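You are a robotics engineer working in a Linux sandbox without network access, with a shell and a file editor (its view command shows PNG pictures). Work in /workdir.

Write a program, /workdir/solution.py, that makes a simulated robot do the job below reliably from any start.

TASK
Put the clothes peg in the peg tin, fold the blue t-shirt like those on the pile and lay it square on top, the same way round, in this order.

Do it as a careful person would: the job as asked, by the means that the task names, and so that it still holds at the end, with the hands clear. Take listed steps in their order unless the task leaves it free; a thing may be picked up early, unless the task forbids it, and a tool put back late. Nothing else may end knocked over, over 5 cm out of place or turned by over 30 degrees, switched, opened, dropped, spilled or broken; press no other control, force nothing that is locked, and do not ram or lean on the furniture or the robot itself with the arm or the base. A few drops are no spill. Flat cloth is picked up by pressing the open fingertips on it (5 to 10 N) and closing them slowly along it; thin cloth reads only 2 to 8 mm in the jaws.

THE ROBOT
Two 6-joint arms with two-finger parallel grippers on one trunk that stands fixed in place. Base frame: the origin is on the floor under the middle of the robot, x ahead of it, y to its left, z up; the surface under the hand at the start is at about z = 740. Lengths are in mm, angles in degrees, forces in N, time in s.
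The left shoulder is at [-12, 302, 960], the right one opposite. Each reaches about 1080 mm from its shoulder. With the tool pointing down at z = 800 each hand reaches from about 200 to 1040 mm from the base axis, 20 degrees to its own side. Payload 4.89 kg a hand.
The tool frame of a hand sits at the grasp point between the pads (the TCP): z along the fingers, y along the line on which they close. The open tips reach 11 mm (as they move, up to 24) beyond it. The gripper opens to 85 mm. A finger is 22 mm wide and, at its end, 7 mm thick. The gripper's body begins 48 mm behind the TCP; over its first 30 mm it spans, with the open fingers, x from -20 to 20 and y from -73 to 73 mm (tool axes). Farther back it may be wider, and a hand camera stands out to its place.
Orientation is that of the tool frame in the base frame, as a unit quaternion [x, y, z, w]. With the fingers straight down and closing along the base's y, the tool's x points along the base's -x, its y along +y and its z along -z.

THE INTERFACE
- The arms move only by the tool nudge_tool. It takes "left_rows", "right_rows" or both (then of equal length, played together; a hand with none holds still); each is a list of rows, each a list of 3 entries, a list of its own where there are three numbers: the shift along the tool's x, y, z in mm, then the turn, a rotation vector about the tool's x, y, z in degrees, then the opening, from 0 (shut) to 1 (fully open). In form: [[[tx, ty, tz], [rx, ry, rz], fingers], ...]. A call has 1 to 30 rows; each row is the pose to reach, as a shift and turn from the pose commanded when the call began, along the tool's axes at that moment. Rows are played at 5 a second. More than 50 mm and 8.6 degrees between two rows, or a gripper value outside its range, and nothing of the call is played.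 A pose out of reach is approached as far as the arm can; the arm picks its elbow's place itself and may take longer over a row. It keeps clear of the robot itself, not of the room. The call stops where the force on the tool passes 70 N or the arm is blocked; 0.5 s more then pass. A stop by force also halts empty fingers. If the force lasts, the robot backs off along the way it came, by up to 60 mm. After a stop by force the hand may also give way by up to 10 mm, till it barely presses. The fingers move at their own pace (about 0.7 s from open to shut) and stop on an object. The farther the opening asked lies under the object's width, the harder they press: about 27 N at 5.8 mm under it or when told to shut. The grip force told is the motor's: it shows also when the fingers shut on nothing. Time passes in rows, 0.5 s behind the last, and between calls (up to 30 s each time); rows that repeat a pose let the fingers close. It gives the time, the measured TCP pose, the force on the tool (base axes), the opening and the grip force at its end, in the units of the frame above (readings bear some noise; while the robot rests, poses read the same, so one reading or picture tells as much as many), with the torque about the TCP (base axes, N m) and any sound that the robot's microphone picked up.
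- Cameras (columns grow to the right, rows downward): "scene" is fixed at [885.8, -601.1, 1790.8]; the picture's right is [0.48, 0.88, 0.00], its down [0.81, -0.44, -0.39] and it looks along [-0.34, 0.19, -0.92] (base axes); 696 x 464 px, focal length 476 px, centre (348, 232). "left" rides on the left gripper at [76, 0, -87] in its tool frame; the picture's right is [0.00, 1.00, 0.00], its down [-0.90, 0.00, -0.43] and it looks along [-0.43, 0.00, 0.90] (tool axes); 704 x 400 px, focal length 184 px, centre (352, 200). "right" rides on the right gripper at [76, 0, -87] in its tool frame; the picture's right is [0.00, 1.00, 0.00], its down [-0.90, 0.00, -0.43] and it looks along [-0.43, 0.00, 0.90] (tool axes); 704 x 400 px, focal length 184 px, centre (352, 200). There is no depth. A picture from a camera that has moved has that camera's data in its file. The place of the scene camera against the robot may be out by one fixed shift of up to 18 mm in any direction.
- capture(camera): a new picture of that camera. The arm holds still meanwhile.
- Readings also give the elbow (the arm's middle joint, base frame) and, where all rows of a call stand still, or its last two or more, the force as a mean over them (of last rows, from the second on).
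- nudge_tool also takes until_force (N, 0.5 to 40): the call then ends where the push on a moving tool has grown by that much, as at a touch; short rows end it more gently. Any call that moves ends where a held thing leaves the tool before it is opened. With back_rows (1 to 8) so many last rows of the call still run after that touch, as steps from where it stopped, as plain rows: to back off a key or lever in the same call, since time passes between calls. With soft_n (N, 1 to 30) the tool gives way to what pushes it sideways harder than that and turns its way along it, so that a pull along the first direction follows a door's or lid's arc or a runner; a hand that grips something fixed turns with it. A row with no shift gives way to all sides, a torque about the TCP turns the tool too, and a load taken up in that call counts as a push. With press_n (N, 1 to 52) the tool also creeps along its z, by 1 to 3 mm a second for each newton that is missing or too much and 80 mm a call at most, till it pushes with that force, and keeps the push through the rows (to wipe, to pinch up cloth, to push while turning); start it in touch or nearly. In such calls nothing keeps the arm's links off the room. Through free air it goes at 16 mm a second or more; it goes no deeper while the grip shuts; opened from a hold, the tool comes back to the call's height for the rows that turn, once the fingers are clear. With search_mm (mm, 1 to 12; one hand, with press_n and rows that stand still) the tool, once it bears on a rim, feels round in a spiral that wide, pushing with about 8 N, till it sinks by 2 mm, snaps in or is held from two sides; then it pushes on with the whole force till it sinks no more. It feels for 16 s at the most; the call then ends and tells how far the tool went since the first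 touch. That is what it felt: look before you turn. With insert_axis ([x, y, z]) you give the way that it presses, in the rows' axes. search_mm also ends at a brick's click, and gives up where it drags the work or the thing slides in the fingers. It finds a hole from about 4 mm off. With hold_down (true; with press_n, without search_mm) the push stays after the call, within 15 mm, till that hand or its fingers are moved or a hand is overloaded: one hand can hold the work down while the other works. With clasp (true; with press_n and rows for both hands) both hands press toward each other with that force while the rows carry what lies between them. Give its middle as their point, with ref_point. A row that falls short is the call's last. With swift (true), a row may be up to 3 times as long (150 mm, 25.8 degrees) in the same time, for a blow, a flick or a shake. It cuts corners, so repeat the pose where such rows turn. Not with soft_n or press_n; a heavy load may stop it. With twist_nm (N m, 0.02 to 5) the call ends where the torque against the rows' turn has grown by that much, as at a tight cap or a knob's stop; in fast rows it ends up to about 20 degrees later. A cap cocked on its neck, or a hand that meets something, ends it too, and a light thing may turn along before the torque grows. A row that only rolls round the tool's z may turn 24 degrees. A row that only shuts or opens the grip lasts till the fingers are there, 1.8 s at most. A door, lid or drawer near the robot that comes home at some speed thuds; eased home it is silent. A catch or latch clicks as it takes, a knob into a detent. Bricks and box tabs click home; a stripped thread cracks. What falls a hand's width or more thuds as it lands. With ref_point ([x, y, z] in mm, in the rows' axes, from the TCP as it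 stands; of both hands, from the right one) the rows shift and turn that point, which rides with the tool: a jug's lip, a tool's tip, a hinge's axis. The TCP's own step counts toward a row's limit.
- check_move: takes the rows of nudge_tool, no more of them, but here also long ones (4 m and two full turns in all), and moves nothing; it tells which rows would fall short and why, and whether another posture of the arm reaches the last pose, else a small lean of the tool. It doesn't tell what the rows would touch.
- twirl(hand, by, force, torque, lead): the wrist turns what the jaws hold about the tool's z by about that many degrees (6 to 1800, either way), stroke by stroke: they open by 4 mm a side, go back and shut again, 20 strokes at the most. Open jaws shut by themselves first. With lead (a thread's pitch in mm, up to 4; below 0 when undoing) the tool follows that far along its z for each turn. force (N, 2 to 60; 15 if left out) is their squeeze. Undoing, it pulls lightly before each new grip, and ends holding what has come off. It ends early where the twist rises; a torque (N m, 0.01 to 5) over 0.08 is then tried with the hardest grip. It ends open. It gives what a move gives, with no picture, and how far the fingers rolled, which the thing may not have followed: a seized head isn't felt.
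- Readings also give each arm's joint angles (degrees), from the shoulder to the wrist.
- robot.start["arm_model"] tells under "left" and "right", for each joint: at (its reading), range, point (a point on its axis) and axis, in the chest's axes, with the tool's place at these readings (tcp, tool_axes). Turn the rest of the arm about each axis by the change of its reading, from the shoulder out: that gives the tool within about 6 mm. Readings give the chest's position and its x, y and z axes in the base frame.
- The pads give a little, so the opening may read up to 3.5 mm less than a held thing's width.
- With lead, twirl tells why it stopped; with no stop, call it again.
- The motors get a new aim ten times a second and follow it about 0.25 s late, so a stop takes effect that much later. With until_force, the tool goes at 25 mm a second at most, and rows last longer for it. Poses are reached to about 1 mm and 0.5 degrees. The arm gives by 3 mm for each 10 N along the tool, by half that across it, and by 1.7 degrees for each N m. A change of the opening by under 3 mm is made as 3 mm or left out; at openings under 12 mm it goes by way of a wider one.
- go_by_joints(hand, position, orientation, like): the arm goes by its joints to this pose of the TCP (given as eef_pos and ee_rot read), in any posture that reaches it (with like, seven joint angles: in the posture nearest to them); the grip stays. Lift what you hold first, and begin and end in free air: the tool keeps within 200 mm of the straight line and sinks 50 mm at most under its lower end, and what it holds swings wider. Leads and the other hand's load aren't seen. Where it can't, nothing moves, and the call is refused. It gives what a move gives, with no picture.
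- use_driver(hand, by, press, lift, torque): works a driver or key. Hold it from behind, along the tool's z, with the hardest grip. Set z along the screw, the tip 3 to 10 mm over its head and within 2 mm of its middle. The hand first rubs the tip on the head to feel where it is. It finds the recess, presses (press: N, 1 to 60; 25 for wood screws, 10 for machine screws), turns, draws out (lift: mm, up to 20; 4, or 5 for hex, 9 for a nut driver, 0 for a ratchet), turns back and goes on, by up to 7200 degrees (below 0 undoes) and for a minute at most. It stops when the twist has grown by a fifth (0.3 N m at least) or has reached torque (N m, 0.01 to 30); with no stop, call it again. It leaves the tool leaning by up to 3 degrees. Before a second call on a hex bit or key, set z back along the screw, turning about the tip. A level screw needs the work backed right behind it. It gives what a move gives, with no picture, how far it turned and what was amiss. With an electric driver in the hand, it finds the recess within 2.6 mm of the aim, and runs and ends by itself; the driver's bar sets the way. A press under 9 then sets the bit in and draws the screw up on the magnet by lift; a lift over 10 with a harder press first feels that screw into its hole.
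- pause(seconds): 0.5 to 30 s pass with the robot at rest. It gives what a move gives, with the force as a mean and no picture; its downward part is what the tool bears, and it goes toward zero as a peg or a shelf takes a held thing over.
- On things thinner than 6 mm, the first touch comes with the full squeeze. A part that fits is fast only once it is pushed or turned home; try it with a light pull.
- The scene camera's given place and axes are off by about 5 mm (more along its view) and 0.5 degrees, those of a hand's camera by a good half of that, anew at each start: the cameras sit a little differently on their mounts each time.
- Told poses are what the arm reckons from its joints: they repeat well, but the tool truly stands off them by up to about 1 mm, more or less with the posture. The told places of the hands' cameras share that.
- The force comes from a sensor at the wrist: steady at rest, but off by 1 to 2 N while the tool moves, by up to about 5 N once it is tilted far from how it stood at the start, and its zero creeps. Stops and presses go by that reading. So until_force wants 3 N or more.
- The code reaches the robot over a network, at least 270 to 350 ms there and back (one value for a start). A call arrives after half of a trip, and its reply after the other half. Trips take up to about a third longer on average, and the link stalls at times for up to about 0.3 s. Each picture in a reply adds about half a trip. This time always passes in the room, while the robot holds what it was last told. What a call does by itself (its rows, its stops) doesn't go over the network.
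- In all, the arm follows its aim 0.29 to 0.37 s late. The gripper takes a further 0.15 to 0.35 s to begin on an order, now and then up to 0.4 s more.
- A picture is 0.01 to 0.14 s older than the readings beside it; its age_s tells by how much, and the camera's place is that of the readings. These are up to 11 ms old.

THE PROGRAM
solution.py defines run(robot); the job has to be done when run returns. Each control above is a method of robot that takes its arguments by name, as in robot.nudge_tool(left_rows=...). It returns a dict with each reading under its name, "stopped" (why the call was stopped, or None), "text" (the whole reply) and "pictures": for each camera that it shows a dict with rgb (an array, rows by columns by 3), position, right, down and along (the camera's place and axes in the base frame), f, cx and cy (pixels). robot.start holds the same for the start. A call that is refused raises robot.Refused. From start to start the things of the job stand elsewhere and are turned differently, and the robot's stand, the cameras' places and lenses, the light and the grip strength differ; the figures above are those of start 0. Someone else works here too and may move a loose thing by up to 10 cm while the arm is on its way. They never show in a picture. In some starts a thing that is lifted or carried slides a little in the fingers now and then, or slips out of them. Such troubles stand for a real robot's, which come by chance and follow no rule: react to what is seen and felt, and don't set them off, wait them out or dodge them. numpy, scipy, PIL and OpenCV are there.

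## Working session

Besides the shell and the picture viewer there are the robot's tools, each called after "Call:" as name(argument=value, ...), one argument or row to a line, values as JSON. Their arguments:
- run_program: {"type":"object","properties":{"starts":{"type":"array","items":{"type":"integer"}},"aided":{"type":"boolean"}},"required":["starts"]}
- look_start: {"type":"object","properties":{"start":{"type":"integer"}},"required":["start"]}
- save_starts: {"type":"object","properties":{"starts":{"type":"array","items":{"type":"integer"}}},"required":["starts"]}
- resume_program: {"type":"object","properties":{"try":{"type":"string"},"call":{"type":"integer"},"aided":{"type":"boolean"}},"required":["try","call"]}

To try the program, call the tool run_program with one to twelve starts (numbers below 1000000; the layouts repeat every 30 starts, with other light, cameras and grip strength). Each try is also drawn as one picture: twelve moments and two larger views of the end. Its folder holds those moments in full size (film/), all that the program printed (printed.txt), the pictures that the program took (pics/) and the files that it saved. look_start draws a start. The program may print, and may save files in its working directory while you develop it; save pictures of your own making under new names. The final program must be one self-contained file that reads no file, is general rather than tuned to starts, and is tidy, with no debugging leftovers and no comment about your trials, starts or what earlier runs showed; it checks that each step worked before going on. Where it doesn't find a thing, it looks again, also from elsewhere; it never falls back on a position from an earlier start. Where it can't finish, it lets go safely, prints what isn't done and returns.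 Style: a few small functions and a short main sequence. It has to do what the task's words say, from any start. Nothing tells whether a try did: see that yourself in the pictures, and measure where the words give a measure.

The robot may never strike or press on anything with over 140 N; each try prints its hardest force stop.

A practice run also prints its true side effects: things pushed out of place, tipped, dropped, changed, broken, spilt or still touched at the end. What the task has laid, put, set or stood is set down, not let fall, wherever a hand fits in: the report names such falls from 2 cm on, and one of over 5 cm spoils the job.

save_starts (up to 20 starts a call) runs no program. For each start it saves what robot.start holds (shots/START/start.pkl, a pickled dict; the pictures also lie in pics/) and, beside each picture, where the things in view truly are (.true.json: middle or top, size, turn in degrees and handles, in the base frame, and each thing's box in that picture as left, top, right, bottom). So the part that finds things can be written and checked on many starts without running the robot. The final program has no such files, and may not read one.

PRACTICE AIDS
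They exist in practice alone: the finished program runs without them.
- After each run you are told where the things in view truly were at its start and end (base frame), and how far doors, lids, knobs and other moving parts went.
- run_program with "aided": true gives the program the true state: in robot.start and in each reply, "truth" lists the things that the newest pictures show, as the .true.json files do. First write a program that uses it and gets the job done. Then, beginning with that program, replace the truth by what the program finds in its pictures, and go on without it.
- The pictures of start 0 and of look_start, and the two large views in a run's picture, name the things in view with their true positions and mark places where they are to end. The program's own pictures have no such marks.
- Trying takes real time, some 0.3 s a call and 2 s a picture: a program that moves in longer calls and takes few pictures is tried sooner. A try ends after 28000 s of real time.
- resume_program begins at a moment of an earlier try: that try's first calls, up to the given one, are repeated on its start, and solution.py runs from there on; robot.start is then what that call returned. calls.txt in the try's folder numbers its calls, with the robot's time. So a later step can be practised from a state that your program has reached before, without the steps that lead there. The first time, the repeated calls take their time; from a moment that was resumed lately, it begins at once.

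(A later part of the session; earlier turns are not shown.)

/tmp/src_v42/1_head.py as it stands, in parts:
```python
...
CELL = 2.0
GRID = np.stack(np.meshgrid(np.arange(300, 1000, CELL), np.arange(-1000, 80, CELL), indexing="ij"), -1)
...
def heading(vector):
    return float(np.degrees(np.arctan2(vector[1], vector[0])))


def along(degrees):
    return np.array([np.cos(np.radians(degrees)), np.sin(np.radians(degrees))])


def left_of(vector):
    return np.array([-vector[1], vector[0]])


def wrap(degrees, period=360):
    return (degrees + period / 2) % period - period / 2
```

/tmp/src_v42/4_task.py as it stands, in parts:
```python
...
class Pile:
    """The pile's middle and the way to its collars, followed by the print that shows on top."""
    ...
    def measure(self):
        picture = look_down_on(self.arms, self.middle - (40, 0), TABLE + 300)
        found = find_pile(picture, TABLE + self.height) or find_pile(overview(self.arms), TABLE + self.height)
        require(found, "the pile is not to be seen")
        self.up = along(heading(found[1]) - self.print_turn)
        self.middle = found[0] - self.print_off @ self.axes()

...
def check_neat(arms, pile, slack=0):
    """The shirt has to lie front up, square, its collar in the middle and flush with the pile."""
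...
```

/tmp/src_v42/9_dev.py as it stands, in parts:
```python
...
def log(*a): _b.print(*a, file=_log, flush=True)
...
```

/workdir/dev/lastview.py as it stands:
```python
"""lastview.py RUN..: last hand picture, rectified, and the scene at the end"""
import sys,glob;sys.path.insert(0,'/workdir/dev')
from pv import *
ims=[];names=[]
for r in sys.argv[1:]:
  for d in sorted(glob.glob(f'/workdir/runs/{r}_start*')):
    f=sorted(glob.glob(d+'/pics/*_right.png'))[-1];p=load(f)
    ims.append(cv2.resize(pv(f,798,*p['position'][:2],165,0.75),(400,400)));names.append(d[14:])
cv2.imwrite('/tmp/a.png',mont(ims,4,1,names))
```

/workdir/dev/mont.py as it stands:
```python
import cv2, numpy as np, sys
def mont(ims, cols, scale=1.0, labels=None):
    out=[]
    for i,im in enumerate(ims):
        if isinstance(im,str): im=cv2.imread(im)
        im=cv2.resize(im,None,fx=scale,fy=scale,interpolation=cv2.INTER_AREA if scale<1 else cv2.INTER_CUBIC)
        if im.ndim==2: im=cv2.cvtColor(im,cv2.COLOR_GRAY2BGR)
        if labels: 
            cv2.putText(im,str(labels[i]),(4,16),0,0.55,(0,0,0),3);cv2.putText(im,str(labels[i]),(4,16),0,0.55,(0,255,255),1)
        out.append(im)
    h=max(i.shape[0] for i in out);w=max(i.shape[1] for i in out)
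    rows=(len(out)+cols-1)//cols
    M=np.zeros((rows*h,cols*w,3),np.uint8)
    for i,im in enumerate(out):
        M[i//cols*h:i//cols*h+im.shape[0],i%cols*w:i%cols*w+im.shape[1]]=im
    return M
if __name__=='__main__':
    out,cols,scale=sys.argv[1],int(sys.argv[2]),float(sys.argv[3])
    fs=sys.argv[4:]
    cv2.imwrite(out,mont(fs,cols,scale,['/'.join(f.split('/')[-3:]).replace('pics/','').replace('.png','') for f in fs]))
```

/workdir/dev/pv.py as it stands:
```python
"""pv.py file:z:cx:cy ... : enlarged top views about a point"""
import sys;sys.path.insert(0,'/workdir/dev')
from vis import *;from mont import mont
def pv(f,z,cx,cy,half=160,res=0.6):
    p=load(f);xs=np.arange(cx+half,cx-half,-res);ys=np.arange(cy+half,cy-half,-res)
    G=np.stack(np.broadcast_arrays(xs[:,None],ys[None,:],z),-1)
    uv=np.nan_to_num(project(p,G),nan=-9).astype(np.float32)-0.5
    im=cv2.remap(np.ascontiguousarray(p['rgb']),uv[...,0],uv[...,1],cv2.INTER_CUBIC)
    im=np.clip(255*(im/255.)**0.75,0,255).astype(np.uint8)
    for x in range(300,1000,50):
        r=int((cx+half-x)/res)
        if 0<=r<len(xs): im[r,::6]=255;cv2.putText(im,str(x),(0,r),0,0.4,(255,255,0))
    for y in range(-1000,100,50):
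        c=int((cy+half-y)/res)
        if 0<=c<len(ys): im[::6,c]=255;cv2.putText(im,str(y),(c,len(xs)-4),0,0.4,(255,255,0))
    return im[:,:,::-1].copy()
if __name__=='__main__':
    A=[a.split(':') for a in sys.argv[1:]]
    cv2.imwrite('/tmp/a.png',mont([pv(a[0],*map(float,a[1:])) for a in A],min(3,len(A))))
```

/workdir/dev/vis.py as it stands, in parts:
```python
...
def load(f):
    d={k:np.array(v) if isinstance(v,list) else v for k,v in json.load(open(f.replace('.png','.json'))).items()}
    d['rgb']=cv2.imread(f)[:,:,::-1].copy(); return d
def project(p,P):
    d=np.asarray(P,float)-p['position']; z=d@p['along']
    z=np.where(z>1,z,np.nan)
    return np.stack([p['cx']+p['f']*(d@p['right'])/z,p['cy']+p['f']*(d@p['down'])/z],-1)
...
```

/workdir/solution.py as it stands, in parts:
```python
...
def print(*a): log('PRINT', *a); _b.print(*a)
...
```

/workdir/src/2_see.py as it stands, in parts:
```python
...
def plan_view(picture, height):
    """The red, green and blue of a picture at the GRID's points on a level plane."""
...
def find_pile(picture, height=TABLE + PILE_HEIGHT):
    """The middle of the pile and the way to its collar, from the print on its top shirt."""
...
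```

Call:
resume_program(
  try="042_start2003",
  call=2,
)

```text
start 2003: the program ran to its end; ended at 20 s after 13 calls; force stops 0; side effects: none; picture: runs/043_start2003/film.png
truly, at the start (base frame, mm): clothes peg middle [548.0, -120.0, 748.0], turned -127.0 degrees; peg tin middle [719.0, -764.0, 765.0], turned -91.0 degrees; blue t-shirt middle [561.0, -371.0, 772.0], its own corners (two of the hem, then the upper outer ends) [[482.0, -375.0, 741.0], [554.0, -367.0, 741.0], [610.0, -469.0, 741.0], [506.0, -294.0, 741.0]], the middle of its top edge [645.0, -394.0, 745.0], 20% lying open; folded t-shirt middle [498.0, -810.0, 771.0], turned -83.0 degrees; folded t-shirt middle [502.0, -804.0, 750.0], turned -84.0 degrees; coffee jug middle [827.0, 200.0, 975.0], turned 0.0 degrees; radio tuning knob middle [949.0, 141.0, 956.0], turned to 0.0 degrees (shut 0.0, open 270.0)
truly, at the end (base frame, mm): clothes peg middle [548.0, -120.0, 748.0], turned -127.0 degrees; peg tin middle [719.0, -764.0, 765.0], turned -91.0 degrees; blue t-shirt middle [561.0, -371.0, 772.0], its own corners (two of the hem, then the upper outer ends) [[482.0, -375.0, 741.0], [554.0, -367.0, 741.0], [610.0, -469.0, 741.0], [506.0, -294.0, 741.0]], the middle of its top edge [645.0, -394.0, 745.0], 20% lying open; folded t-shirt middle [498.0, -810.0, 771.0], turned -83.0 degrees; folded t-shirt middle [502.0, -804.0, 750.0], turned -84.0 degrees; coffee jug middle [827.0, 200.0, 975.0], turned 0.0 degrees; tablet dish middle [690.0, 395.0, 910.0], turned 180.0 degrees
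truly, parts that move: radio tuning knob turns from 0 (shut) to 270 (open) degrees: 0 at the start, 0 to 0 on the way, 0 at the end
```

```bash
cd /workdir; cp /tmp/sol_042.py solution.py; ls runs/043_start2003/pics/*.png; python - <<'E'
import sys,glob;sys.path.insert(0,'dev')
import cv2,numpy as np
from mont import mont
fs=sorted(glob.glob('runs/043_start2003/pics/*.png'))[-7:]
fs=[f for f in fs if 'scene' not in f][-6:]
for f in fs:
    im=cv2.imread(f);print(f,im.mean().round(1),((im/255.)**2.2).mean().round(3),np.median(im))
cv2.imwrite('/tmp/a.png',mont([cv2.imread(f) for f in fs],2,1,[f[-13:] for f in fs]))
E
```

```text
runs/043_start2003/pics/002_right.png
runs/043_start2003/pics/005_right.png
runs/043_start2003/pics/007_right.png
runs/043_start2003/pics/009_right.png
runs/043_start2003/pics/012_right.png
runs/043_start2003/pics/013_scene.png
runs/043_start2003/pics/015_right.png
runs/043_start2003/pics/017_right.png
runs/043_start2003/pics/005_right.png 140.3 0.39 137.0
runs/043_start2003/pics/007_right.png 154.7 0.463 164.0
runs/043_start2003/pics/009_right.png 156.1 0.474 167.0
runs/043_start2003/pics/012_right.png 162.0 0.509 179.0
runs/043_start2003/pics/015_right.png 152.5 0.452 161.0
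runs/043_start2003/pics/017_right.png 131.7 0.355 124.0
```

View /tmp/a.png

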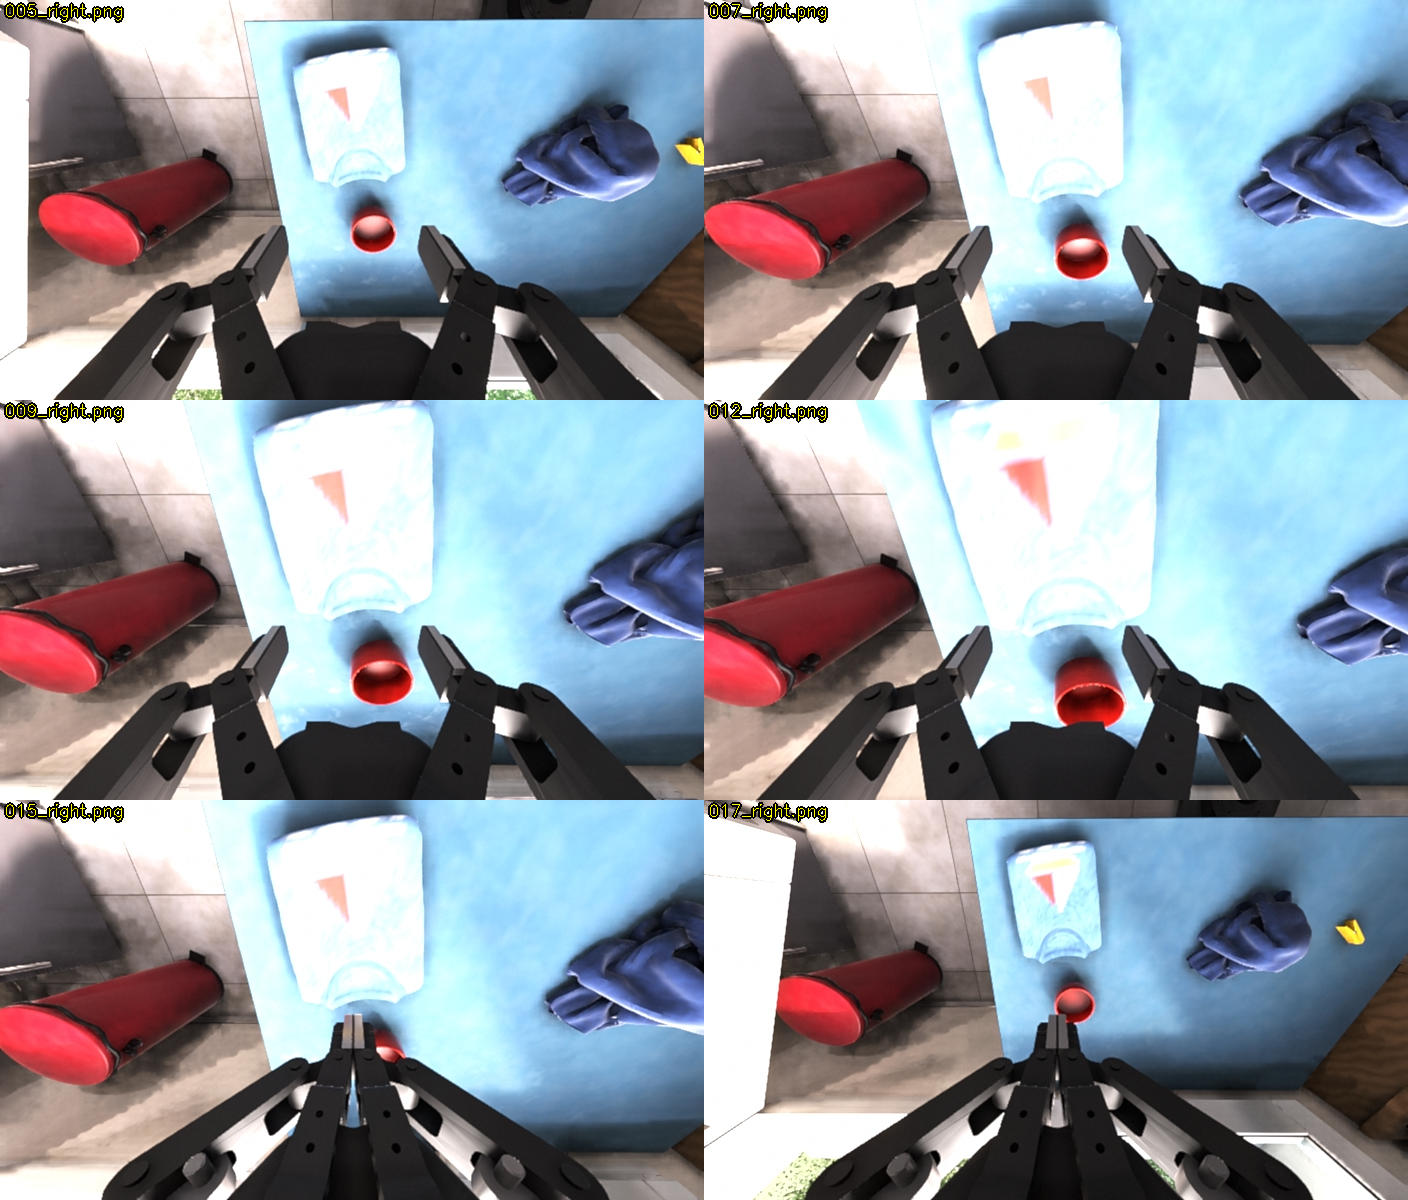

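Call:
save_starts(
  starts=[3000,3001,3002,3003,3004,3005,3006,3007,3008,3009,3010,3011,3012,3013,3014,3015,3016,3017,3018,3019],
)

```text
shots/3000: start.pkl, pics/000_scene.true.json, pics/000_right.true.json, pics/000_left.true.json
shots/3001: start.pkl, pics/000_scene.true.json, pics/000_right.true.json, pics/000_left.true.json
shots/3002: start.pkl, pics/000_scene.true.json, pics/000_right.true.json, pics/000_left.true.json
shots/3003: start.pkl, pics/000_scene.true.json, pics/000_right.true.json, pics/000_left.true.json
shots/3004: start.pkl, pics/000_scene.true.json, pics/000_right.true.json, pics/000_left.true.json
shots/3005: start.pkl, pics/000_scene.true.json, pics/000_right.true.json, pics/000_left.true.json
shots/3006: start.pkl, pics/000_scene.true.json, pics/000_right.true.json, pics/000_left.true.json
shots/3007: start.pkl, pics/000_scene.true.json, pics/000_right.true.json, pics/000_left.true.json
shots/3008: start.pkl, pics/000_scene.true.json, pics/000_right.true.json, pics/000_left.true.json
shots/3009: start.pkl, pics/000_scene.true.json, pics/000_right.true.json, pics/000_left.true.json
shots/3010: start.pkl, pics/000_scene.true.json, pics/000_right.true.json, pics/000_left.true.json
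shots/3011: start.pkl, pics/000_scene.true.json, pics/000_right.true.json, pics/000_left.true.json
shots/3012: start.pkl, pics/000_scene.true.json, pics/000_right.true.json, pics/000_left.true.json
shots/3013: start.pkl, pics/000_scene.true.json, pics/000_right.true.json, pics/000_left.true.json
shots/3014: start.pkl, pics/000_scene.true.json, pics/000_right.true.json, pics/000_left.true.json
shots/3015: start.pkl, pics/000_scene.true.json, pics/000_right.true.json, pics/000_left.true.json
shots/3016: start.pkl, pics/000_scene.true.json, pics/000_right.true.json, pics/000_left.true.json
shots/3017: start.pkl, pics/000_scene.true.json, pics/000_right.true.json, pics/000_left.true.json
shots/3018: start.pkl, pics/000_scene.true.json, pics/000_right.true.json, pics/000_left.true.json
shots/3019: start.pkl, pics/000_scene.true.json, pics/000_right.true.json, pics/000_left.true.json
```

Call:
save_starts(
  starts=[3020,3021,3022,3023,3024,3025,3026,3027,3028,3029,3030,3031,3032,3033,3034,3035,3036,3037,3038,3039],
)

```text
shots/3020: start.pkl, pics/000_scene.true.json, pics/000_right.true.json, pics/000_left.true.json
shots/3021: start.pkl, pics/000_scene.true.json, pics/000_right.true.json, pics/000_left.true.json
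shots/3022: start.pkl, pics/000_scene.true.json, pics/000_right.true.json, pics/000_left.true.json
shots/3023: start.pkl, pics/000_scene.true.json, pics/000_right.true.json, pics/000_left.true.json
shots/3024: start.pkl, pics/000_scene.true.json, pics/000_right.true.json, pics/000_left.true.json
shots/3025: start.pkl, pics/000_scene.true.json, pics/000_right.true.json, pics/000_left.true.json
shots/3026: start.pkl, pics/000_scene.true.json, pics/000_right.true.json, pics/000_left.true.json
shots/3027: start.pkl, pics/000_scene.true.json, pics/000_right.true.json, pics/000_left.true.json
shots/3028: start.pkl, pics/000_scene.true.json, pics/000_right.true.json, pics/000_left.true.json
shots/3029: start.pkl, pics/000_scene.true.json, pics/000_right.true.json, pics/000_left.true.json
shots/3030: start.pkl, pics/000_scene.true.json, pics/000_right.true.json, pics/000_left.true.json
shots/3031: start.pkl, pics/000_scene.true.json, pics/000_right.true.json, pics/000_left.true.json
shots/3032: start.pkl, pics/000_scene.true.json, pics/000_right.true.json, pics/000_left.true.json
shots/3033: start.pkl, pics/000_scene.true.json, pics/000_right.true.json, pics/000_left.true.json
shots/3034: start.pkl, pics/000_scene.true.json, pics/000_right.true.json, pics/000_left.true.json
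shots/3035: start.pkl, pics/000_scene.true.json, pics/000_right.true.json, pics/000_left.true.json
shots/3036: start.pkl, pics/000_scene.true.json, pics/000_right.true.json, pics/000_left.true.json
shots/3037: start.pkl, pics/000_scene.true.json, pics/000_right.true.json, pics/000_left.true.json
shots/3038: start.pkl, pics/000_scene.true.json, pics/000_right.true.json, pics/000_left.true.json
shots/3039: start.pkl, pics/000_scene.true.json, pics/000_right.true.json, pics/000_left.true.json
```

Call:
save_starts(
  starts=[3040,3041,3042,3043,3044,3045,3046,3047,3048,3049,3050,3051,3052,3053,3054,3055,3056,3057,3058,3059],
)

```text
shots/3040: start.pkl, pics/000_scene.true.json, pics/000_right.true.json, pics/000_left.true.json
shots/3041: start.pkl, pics/000_scene.true.json, pics/000_right.true.json, pics/000_left.true.json
shots/3042: start.pkl, pics/000_scene.true.json, pics/000_right.true.json, pics/000_left.true.json
shots/3043: start.pkl, pics/000_scene.true.json, pics/000_right.true.json, pics/000_left.true.json
shots/3044: start.pkl, pics/000_scene.true.json, pics/000_right.true.json, pics/000_left.true.json
shots/3045: start.pkl, pics/000_scene.true.json, pics/000_right.true.json, pics/000_left.true.json
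shots/3046: start.pkl, pics/000_scene.true.json, pics/000_right.true.json, pics/000_left.true.json
shots/3047: start.pkl, pics/000_scene.true.json, pics/000_right.true.json, pics/000_left.true.json
shots/3048: start.pkl, pics/000_scene.true.json, pics/000_right.true.json, pics/000_left.true.json
shots/3049: start.pkl, pics/000_scene.true.json, pics/000_right.true.json, pics/000_left.true.json
shots/3050: start.pkl, pics/000_scene.true.json, pics/000_right.true.json, pics/000_left.true.json
shots/3051: start.pkl, pics/000_scene.true.json, pics/000_right.true.json, pics/000_left.true.json
shots/3052: start.pkl, pics/000_scene.true.json, pics/000_right.true.json, pics/000_left.true.json
shots/3053: start.pkl, pics/000_scene.true.json, pics/000_right.true.json, pics/000_left.true.json
shots/3054: start.pkl, pics/000_scene.true.json, pics/000_right.true.json, pics/000_left.true.json
shots/3055: start.pkl, pics/000_scene.true.json, pics/000_right.true.json, pics/000_left.true.json
shots/3056: start.pkl, pics/000_scene.true.json, pics/000_right.true.json, pics/000_left.true.json
shots/3057: start.pkl, pics/000_scene.true.json, pics/000_right.true.json, pics/000_left.true.json
shots/3058: start.pkl, pics/000_scene.true.json, pics/000_right.true.json, pics/000_left.true.json
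shots/3059: start.pkl, pics/000_scene.true.json, pics/000_right.true.json, pics/000_left.true.json
```

```bash
cd /workdir; ls shots | wc -l; nproc; cat dev/t_find.py; cat dev/vis.py | head -30
```

```text
170
2
import sys,json,glob;sys.path.insert(0,'/workdir/dev')
import vis
exec(''.join(open(f).read() for f in sorted(glob.glob('/workdir/src/[1-4]_*.py'))))
def truth(s):
    T={}
    for c in['scene','left','right']:
        for t in json.load(open(f'/workdir/shots/{s%30}/pics/000_{c}.true.json'))['things']:
            if t['name']!='folded t-shirt' or t['centre'][2]>760 or t['name'] not in T: T[t['name']]=t
    return T
if __name__=='__main__':
  for s in range(30):
    T=truth(s);o=[s]
    for c in('left','right'):
        p=vis.load(f'/workdir/shots/{s}/pics/000_{c}.png')
        try:
            o+=[c[0],[(np.round(m-T['clothes peg']['centre'][:2]).tolist(),round(wrap(a-T['clothes peg']['yaw'],180))) for m,a in find_pegs(p)]]
            if c=='right':
                r=find_pile(p);t=T.get('folded t-shirt')
                if r and t: u=along(t['yaw']+90);d=r[0]-t['centre'][:2];o+=['pile',round(FIT,2),round(d@u),round(d@left_of(u)),round(heading(r[1])-t['yaw']-90,1)]
        except (Setback,KeyError) as e: o+=[e]
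    print(*o)
  for f in sorted(glob.glob('/workdir/runs/008*/pics/*_right.png')):
    p=vis.load(f)
    if p['position'][2]<1250: continue
    s=int(f.split('start')[1].split('/')[0])
    if s==globals().get('last'): continue
    last=s;T=truth(s)
    r=find_pile(p);t=T.get('folded t-shirt');o=[s,f[-13:],p['position'].round()]
    if r and t: u=along(t['yaw']+90);d=r[0]-t['centre'][:2];o+=['pile',round(FIT,2),round(d@u),round(d@left_of(u)),round(heading(r[1])-t['yaw']-90,1)]
    tn=find_tin(p);print(*o,'tin',None if tn is None else np.round(tn-T.get('peg tin',{'centre':[0,0]})['centre'][:2]),find_pegs(p))
import numpy as np, cv2, json
X0,X1,Y0,Y1=280,1100,-1020,140
def load(f):
    d={k:np.array(v) if isinstance(v,list) else v for k,v in json.load(open(f.replace('.png','.json'))).items()}
    d['rgb']=cv2.imread(f)[:,:,::-1].copy(); return d
def project(p,P):
    d=np.asarray(P,float)-p['position']; z=d@p['along']
    z=np.where(z>1,z,np.nan)
    return np.stack([p['cx']+p['f']*(d@p['right'])/z,p['cy']+p['f']*(d@p['down'])/z],-1)
def topview(p,z=742,res=2.0):
    # image up = +x, image left = +y
    xs=np.arange(X1,X0,-res);ys=np.arange(Y1,Y0,-res)
    G=np.stack(np.broadcast_arrays(xs[:,None],ys[None,:],z),-1)
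    uv=np.nan_to_num(project(p,G),nan=-9).astype(np.float32)-0.5
    return cv2.remap(np.ascontiguousarray(p['rgb']),uv[...,0],uv[...,1],cv2.INTER_LINEAR)
def grid(im,res=2.0):
    im=im.copy()
    for x in range(300,1100,100):
        r=int((X1-x)/res); im[r,::4]=255; cv2.putText(im,str(x),(0,r),0,0.35,(255,255,0))
    for y in range(-1000,140,100):
        c=int((Y1-y)/res); im[::4,c]=255; cv2.putText(im,str(y),(c,10),0,0.35,(255,255,0))
    return im
def xy(r,c,res=2.0): return np.stack([X1-np.asarray(r)*res,Y1-np.asarray(c)*res],-1)
def clothmask(p,res=2.0,z=742):
    im=cv2.GaussianBlur(topview(p,z,res).astype(np.float32),(0,0),1.0)
    R,C=np.mgrid[:im.shape[0],:im.shape[1]]; P=xy(R,C,res)
    area=(P[...,0]>345)&(P[...,0]<1000)&(P[...,1]<62)&(P[...,1]>-660)&(im.sum(-1)>0)
    r,g,b=im[...,0],im[...,1],im[...,2]
    blue=(b-r)/(b+8)>0.2
    h=(g-r)/np.maximum(b-r,1)
```

```bash
cd /workdir; cat > dev/cases.py <<'E'
import sys,json,glob,re,pickle;sys.path.insert(0,'/workdir/dev')
import vis,numpy as np
def truth(s):
    T={}
    for d in [s%30]:
      for c in['scene','left','right']:
        for t in json.load(open(f'/workdir/shots/{d}/pics/000_{c}.true.json'))['things']:
            if t['name']!='folded t-shirt' or t['centre'][2]>760: T[t['name']]=t
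    return T
cases=[]
for d in sorted(glob.glob('/workdir/shots/*')):
    s=int(d.split('/')[-1]);T=truth(s).get('folded t-shirt')
    if not T: continue
    p=vis.load(d+'/pics/000_right.png');c=T['centre']
    uv=vis.project(p,np.array([[c[0]+25,c[1]-60,782.],[c[0]-100,c[1]-60,782.]]))
    if uv[:,1].max()<226 and uv.min()>2: cases.append(('start',d+'/pics/000_right.png',c[0],c[1],T['yaw']))
for d in sorted(glob.glob('/workdir/runs/*_start*')):
    s=int(d.split('start')[1]);T=truth(s).get('folded t-shirt')
    fs=sorted(glob.glob(d+'/pics/*_right.png'))
    if T and len(fs)>8 and fs[0].endswith('000_right.png') and int(d[14:17])>=20:
        for f in fs[1:12]:
            if np.linalg.norm(np.array(json.load(open(f[:-3]+'json'))['position'])-(544,-280,1300))<15:
                cases.append(('over',f,*T['centre'][:2],T['yaw']));break
    if not glob.glob(d+'/log.txt') or int(d[14:17]) not in (22,24,26,28,36): continue
    L=open(d+'/log.txt').read().split('\n');fs=fs[len(fs)-sum(' cap right' in l for l in L):];n=-1
    for i,l in enumerate(L):
        if 'lay_on' in l: break
        if ' cap right' in l:
            n+=1;m=re.findall(r'\((-?\d+), (-?\d+), (-?\d+)\)',l)
            if 'measure' in L[i-1] and len(m)==2: cases.append(('measure',fs[n],*map(float,m[0])))
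for n in '161 163 165 325 327 330 332'.split(): cases.append(('glare',f'/workdir/runs/042_start2003/pics/{n}_right.png',498,-810,-83))
for n in '005 007 009 012 015 017'.split(): cases.append(('glare',f'/workdir/runs/043_start2003/pics/{n}_right.png',498,-810,-83))
pickle.dump(cases,open('/tmp/cases.pkl','wb'))
import collections;print(collections.Counter(c[0] for c in cases))
E
python dev/cases.py
cat > dev/t_p3.py <<'E'
import sys,json,glob,re,pickle;sys.path.insert(0,'/workdir/dev')
import vis
from mont import mont
exec(''.join(open(f).read() for f in sorted(glob.glob('/workdir/src/[1-4]_*.py'))))
cases=pickle.load(open('/tmp/cases.pkl','rb'));bad=[];E={}
for kind,f,x,y,yaw in cases:
    p=vis.load(f)
    try: r=find_pile(p)
    except Setback as e: r=None
    if r is None: bad.append((kind,f,x,y,None));continue
    u=along(yaw+90);d=r[0]-(x,y);e=(d@u,d@left_of(u),wrap(heading(r[1])-yaw-90));E.setdefault(kind,[]).append(e)
    if max(abs(e[0]),abs(e[1]))>14 or abs(e[2])>5: bad.append((kind,f,x,y,np.round(e)))
for k,e in E.items(): e=np.array(e);print(k,len(e),e.mean(0).round(1),e.std(0).round(1),abs(e).max(0).round(1))
for b in bad: print(b)
ims=[]
for b in bad[:20]:
    im=plan_view(vis.load(b[1]),782).transpose(1,2,0);i,j=((np.array(b[2:4])-GRID[0,0])/CELL).astype(int)
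    im=np.pad(im,((90,90),(90,90),(0,0)))[i:i+180,j:j+180][::-1,::-1,::-1]
    ims.append(cv2.resize(im.astype(np.uint8),(270,270)))
if ims: cv2.imwrite('/tmp/a.png',mont(ims,5,1,[b[1][14:].replace('/pics/',' ')[:-10] for b in bad[:20]]))
E
time python dev/t_p3.py
```

```text
Counter({'start': 103, 'measure': 63, 'over': 35, 'glare': 13})
start 103 [-0.4  4.5  1.4] [3.6 4.3 0.8] [ 8.8 15.6  3. ]
over 34 [2.2 7.  1.9] [2.9 4.6 0.7] [ 6.8 15.7  3.5]
measure 63 [1.2 0.7 0.7] [2.4 2.2 0.6] [7.  7.2 2. ]
glare 1 [0.2 1.8 1. ] [0. 0. 0.] [0.2 1.8 1. ]
('start', '/workdir/shots/1053/pics/000_right.png', 497.0, -839.0, array([-2., 16.,  2.]))
('start', '/workdir/shots/3/pics/000_right.png', 497.0, -839.0, array([-3., 15.,  2.]))
('over', '/workdir/runs/026_start19/pics/002_right.png', 487.0, -816.0, array([ 6., 14.,  2.]))
('over', '/workdir/runs/026_start22/pics/002_right.png', 510.0, -828.0, array([ 2., 14.,  2.]))
('over', '/workdir/runs/028_start25/pics/002_right.png', 490.0, -832.0, array([ 6., 15.,  2.]))
('over', '/workdir/runs/036_start39/pics/002_right.png', 485.0, -788.0, array([ 3., 16.,  1.]))
('over', '/workdir/runs/042_start2003/pics/002_right.png', 498.0, -809.0, None)
('glare', '/workdir/runs/042_start2003/pics/161_right.png', 498, -810, None)
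('glare', '/workdir/runs/042_start2003/pics/163_right.png', 498, -810, None)
('glare', '/workdir/runs/042_start2003/pics/165_right.png', 498, -810, None)
('glare', '/workdir/runs/042_start2003/pics/325_right.png', 498, -810, None)
('glare', '/workdir/runs/042_start2003/pics/327_right.png', 498, -810, None)
('glare', '/workdir/runs/042_start2003/pics/330_right.png', 498, -810, None)
('glare', '/workdir/runs/042_start2003/pics/332_right.png', 498, -810, None)
('glare', '/workdir/runs/043_start2003/pics/005_right.png', 498, -810, None)
('glare', '/workdir/runs/043_start2003/pics/007_right.png', 498, -810, None)
('glare', '/workdir/runs/043_start2003/pics/009_right.png', 498, -810, None)
('glare', '/workdir/runs/043_start2003/pics/012_right.png', 498, -810, None)
('glare', '/workdir/runs/043_start2003/pics/015_right.png', 498, -810, None)
real	0m20.684s
user	0m20.002s
sys	0m0.987s
```

View /tmp/a.png

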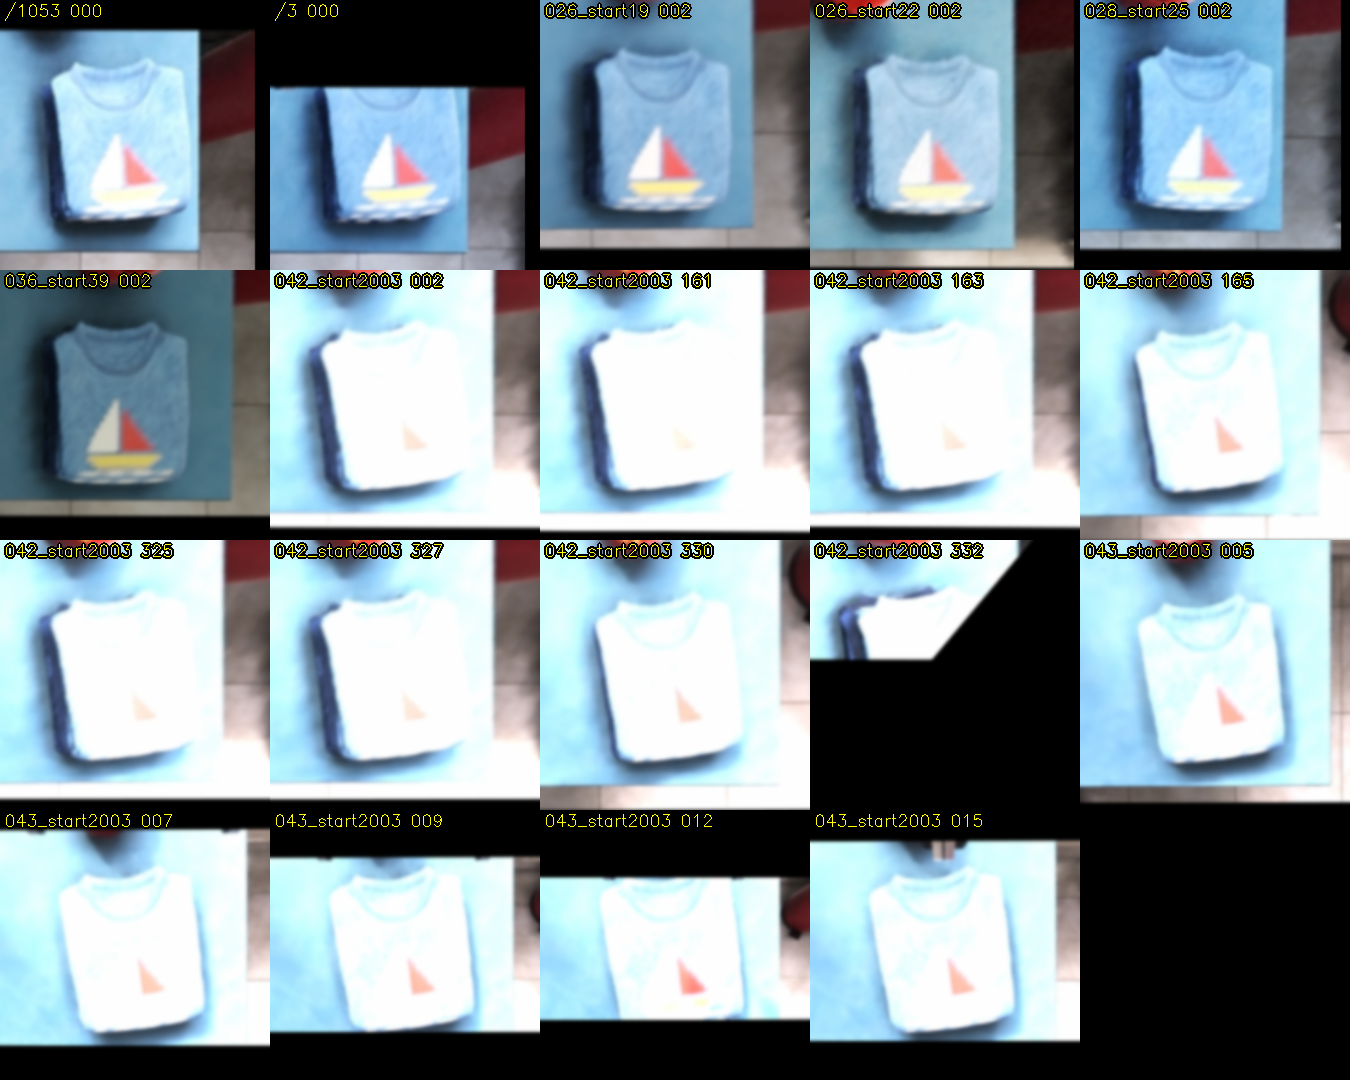

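```bash
cd /workdir; python dev/lastview.py 042; python - <<'E'
import cv2,numpy as np
a=cv2.imread('/tmp/a.png')[:, :800]
b=[cv2.imread(f'/workdir/runs/042_start{s}/film.png')[600:1000,0:400] for s in (2001,2002)]
cv2.imwrite('/tmp/a.png',np.vstack([a,np.hstack(b)]))
E
cat dev/t_neat.py
```

```text
import sys,glob,re;sys.path.insert(0,'/workdir/dev')
from at import events,dirs
import vis
exec(''.join(open(f).read() for f in sorted(glob.glob('/workdir/src/[1-4]_*.py'))).replace("        if fit > 0.62:","        global FIT;FIT=fit\n        if fit > 0.62:"))
def report(*a): print(*[np.round(x).astype(int).tolist() for x in a[1:]],end=' ')
class A:
    def move(s,*a,**k): pass
    def look(s): return s.p
for d in dirs(sys.argv[1]):
    for l,f,cap in events(d):
        if l.startswith('R laid'):
            m=re.findall(r'\((-?\d+), (-?\d+), (-?\d+)\)',cap)
            if not m: continue
            a=A();a.p=vis.load(f);pl=Pile(a);pl.middle=np.array(m[0][:2],float);pl.up=along(float(m[0][2])+90)
            print(d[14:],f[-13:-10],end=' ')
            try: check_neat(a,pl);print('ok',end=' ')
            except Setback as e: print('NO',end=' ')
            q=np.array(eval(cap[cap.rindex('[['):]))[:,:2];q=(q-pl.middle)@pl.axes().T
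            print(round(FIT,2),'true',np.round([q[:,0].max()-94.5,-q[:,0].min()-94.5,q[:,1].max()-114,-q[:,1].min()-114]).astype(int).tolist(),cap.split()[-13])
```

View /tmp/a.png

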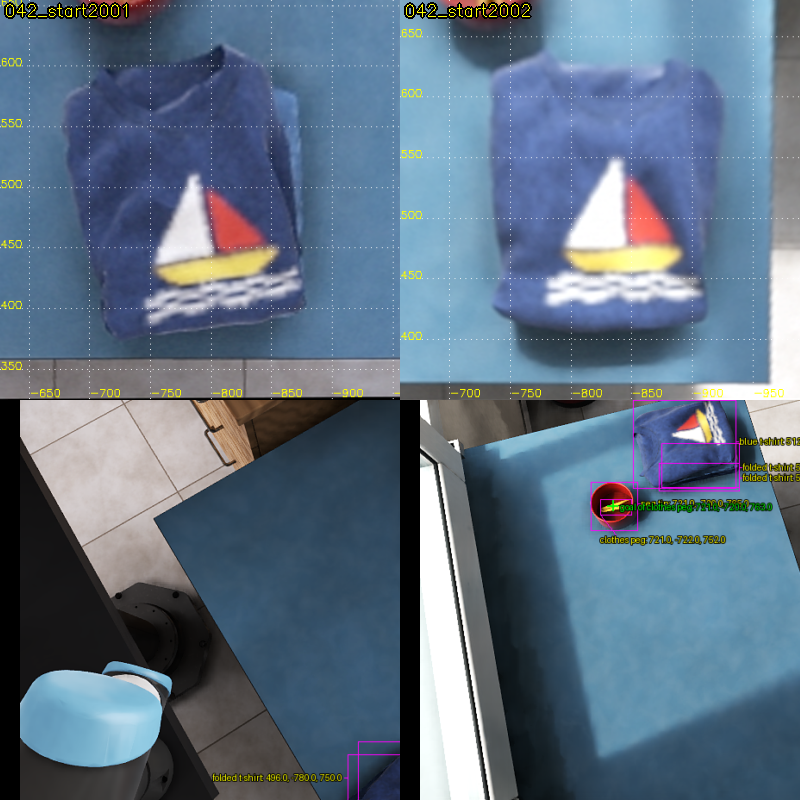

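```bash
cd /workdir; ls runs/042_start2001/pics/*_right.png | tail -9 | xargs -n1 basename | tr '\n' ' '; tail -26 runs/042_start2001/calls.txt | tr '\n' ';'
cat > dev/t_end.py <<'E'
import sys,glob;sys.path.insert(0,'/workdir/dev')
from pv import *
import vis
exec(''.join(open(f).read() for f in sorted(glob.glob('/workdir/src/[1-4]_*.py'))))
def report(*a): print(*[np.round(x).astype(int).tolist() for x in a[1:]],end=' ')
class A:
    def move(s,*a,**k): pass
    def look(s): return s.p
d=sys.argv[1];fs=sorted(glob.glob(f'/workdir/runs/{d}/pics/*_right.png'))[-7:]
ims=[]
for f in fs[1:]:
    p=load(f);print(f[-13:],p['position'].round(),[(m.round(),round(heading(u),1)) for m,u in filter(None,(find_pile(p,782),find_pile(p,810)))])
    ims.append(cv2.resize(pv(f,790,p['position'][0]+20,p['position'][1],180,0.75),(440,440)))
a=A();a.p=load(fs[-3]);pl=Pile(a);pl.middle,pl.up=find_pile(load(fs[-4]))
try: check_neat(a,pl)
except Setback as e: print(e)
a.p=load(fs[-2]);pl.measure();print('\npile',pl.middle,heading(pl.up));a.p=load(fs[-1]);check_neat(a,pl,4)
cv2.imwrite('/tmp/a.png',mont(ims,3,1,[f[-13:] for f in fs[1:]]))
E
python dev/t_end.py 042_start2002;echo; python dev/t_end.py 042_start2001
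```

```text
092_right.png 101_right.png 109_right.png 111_right.png 113_right.png 120_right.png 130_right.png 136_right.png 139_right.png 82 255.5 s capture;83 256.8 s nudge_tool;84 257.1 s capture;85 261.8 s nudge_tool;86 262.1 s capture;87 270.2 s nudge_tool;88 277.1 s nudge_tool;89 279.0 s nudge_tool;90 282.6 s nudge_tool;91 282.9 s capture;92 287.1 s nudge_tool;93 295.2 s nudge_tool;94 301.6 s nudge_tool;95 306.4 s nudge_tool;96 309.6 s nudge_tool;97 313.4 s nudge_tool;98 317.1 s nudge_tool;99 317.4 s capture;100 324.6 s nudge_tool;101 331.7 s nudge_tool;102 333.2 s nudge_tool;103 336.6 s nudge_tool;104 336.9 s capture;105 338.3 s nudge_tool;106 339.8 s nudge_tool;107 340.1 s capture;114_right.png [ 543. -279. 1301.] [(array([ 514., -824.]), 0.5)]
116_right.png [ 473. -825. 1128.] [(array([ 514., -829.]), 0.0), (array([ 509., -830.]), -0.5)]
122_right.png [ 459. -346. 1128.] [(array([ 501., -351.]), 1.0), (array([ 495., -352.]), 1.0)]
132_right.png [ 498. -350. 1208.] [(array([ 535., -372.]), 2.5), (array([ 532., -371.]), 2.0)]
138_right.png [ 478. -829. 1127.] [(array([ 553., -845.]), 0.0), (array([ 547., -844.]), -0.5)]
141_right.png [ 515. -824. 1207.] [(array([ 550., -847.]), -0.5), (array([ 548., -846.]), -1.0)]
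[-2, 4, 2, -1] [186, 184, 182, 178, 170, 168] 2 0 16 1 [-20, 31] 
pile [ 516.09505399 -823.55336123] -1.5000000000000002
[-3, 5, 5, -3] [188, 188, 184, 180, 172, 170] 2 -1 16 0 [-22, 32] 
111_right.png [ 543. -280. 1300.] [(array([ 487., -785.]), 2.5), (array([ 491., -757.]), 4.0)]
113_right.png [ 447. -786. 1130.] [(array([ 485., -792.]), 1.5), (array([ 483., -792.]), 1.5)]
120_right.png [ 445. -348. 1128.] [(array([ 480., -352.]), 4.0), (array([ 479., -352.]), 4.0)]
130_right.png [ 478. -353. 1207.] [(array([ 503., -355.]), 10.0), (array([ 501., -355.]), 10.5)]
136_right.png [ 450. -794. 1127.] [(array([ 518., -792.]), 10.0), (array([ 512., -792.]), 10.5)]
139_right.png [ 490. -791. 1208.] [(array([ 514., -793.]), 10.0), (array([ 512., -792.]), 11.0)]
[16, -14, 6, -2] [177, 181, 179, 175, 171, 164] 4 7 18 6 [-4, 20] 
pile [ 491.5579415  -789.91435621] 4.0
[12, -15, 7, -2] [172, 181, 179, 177, 173, 168] 4 7 16 7 [-3, 21] 
```

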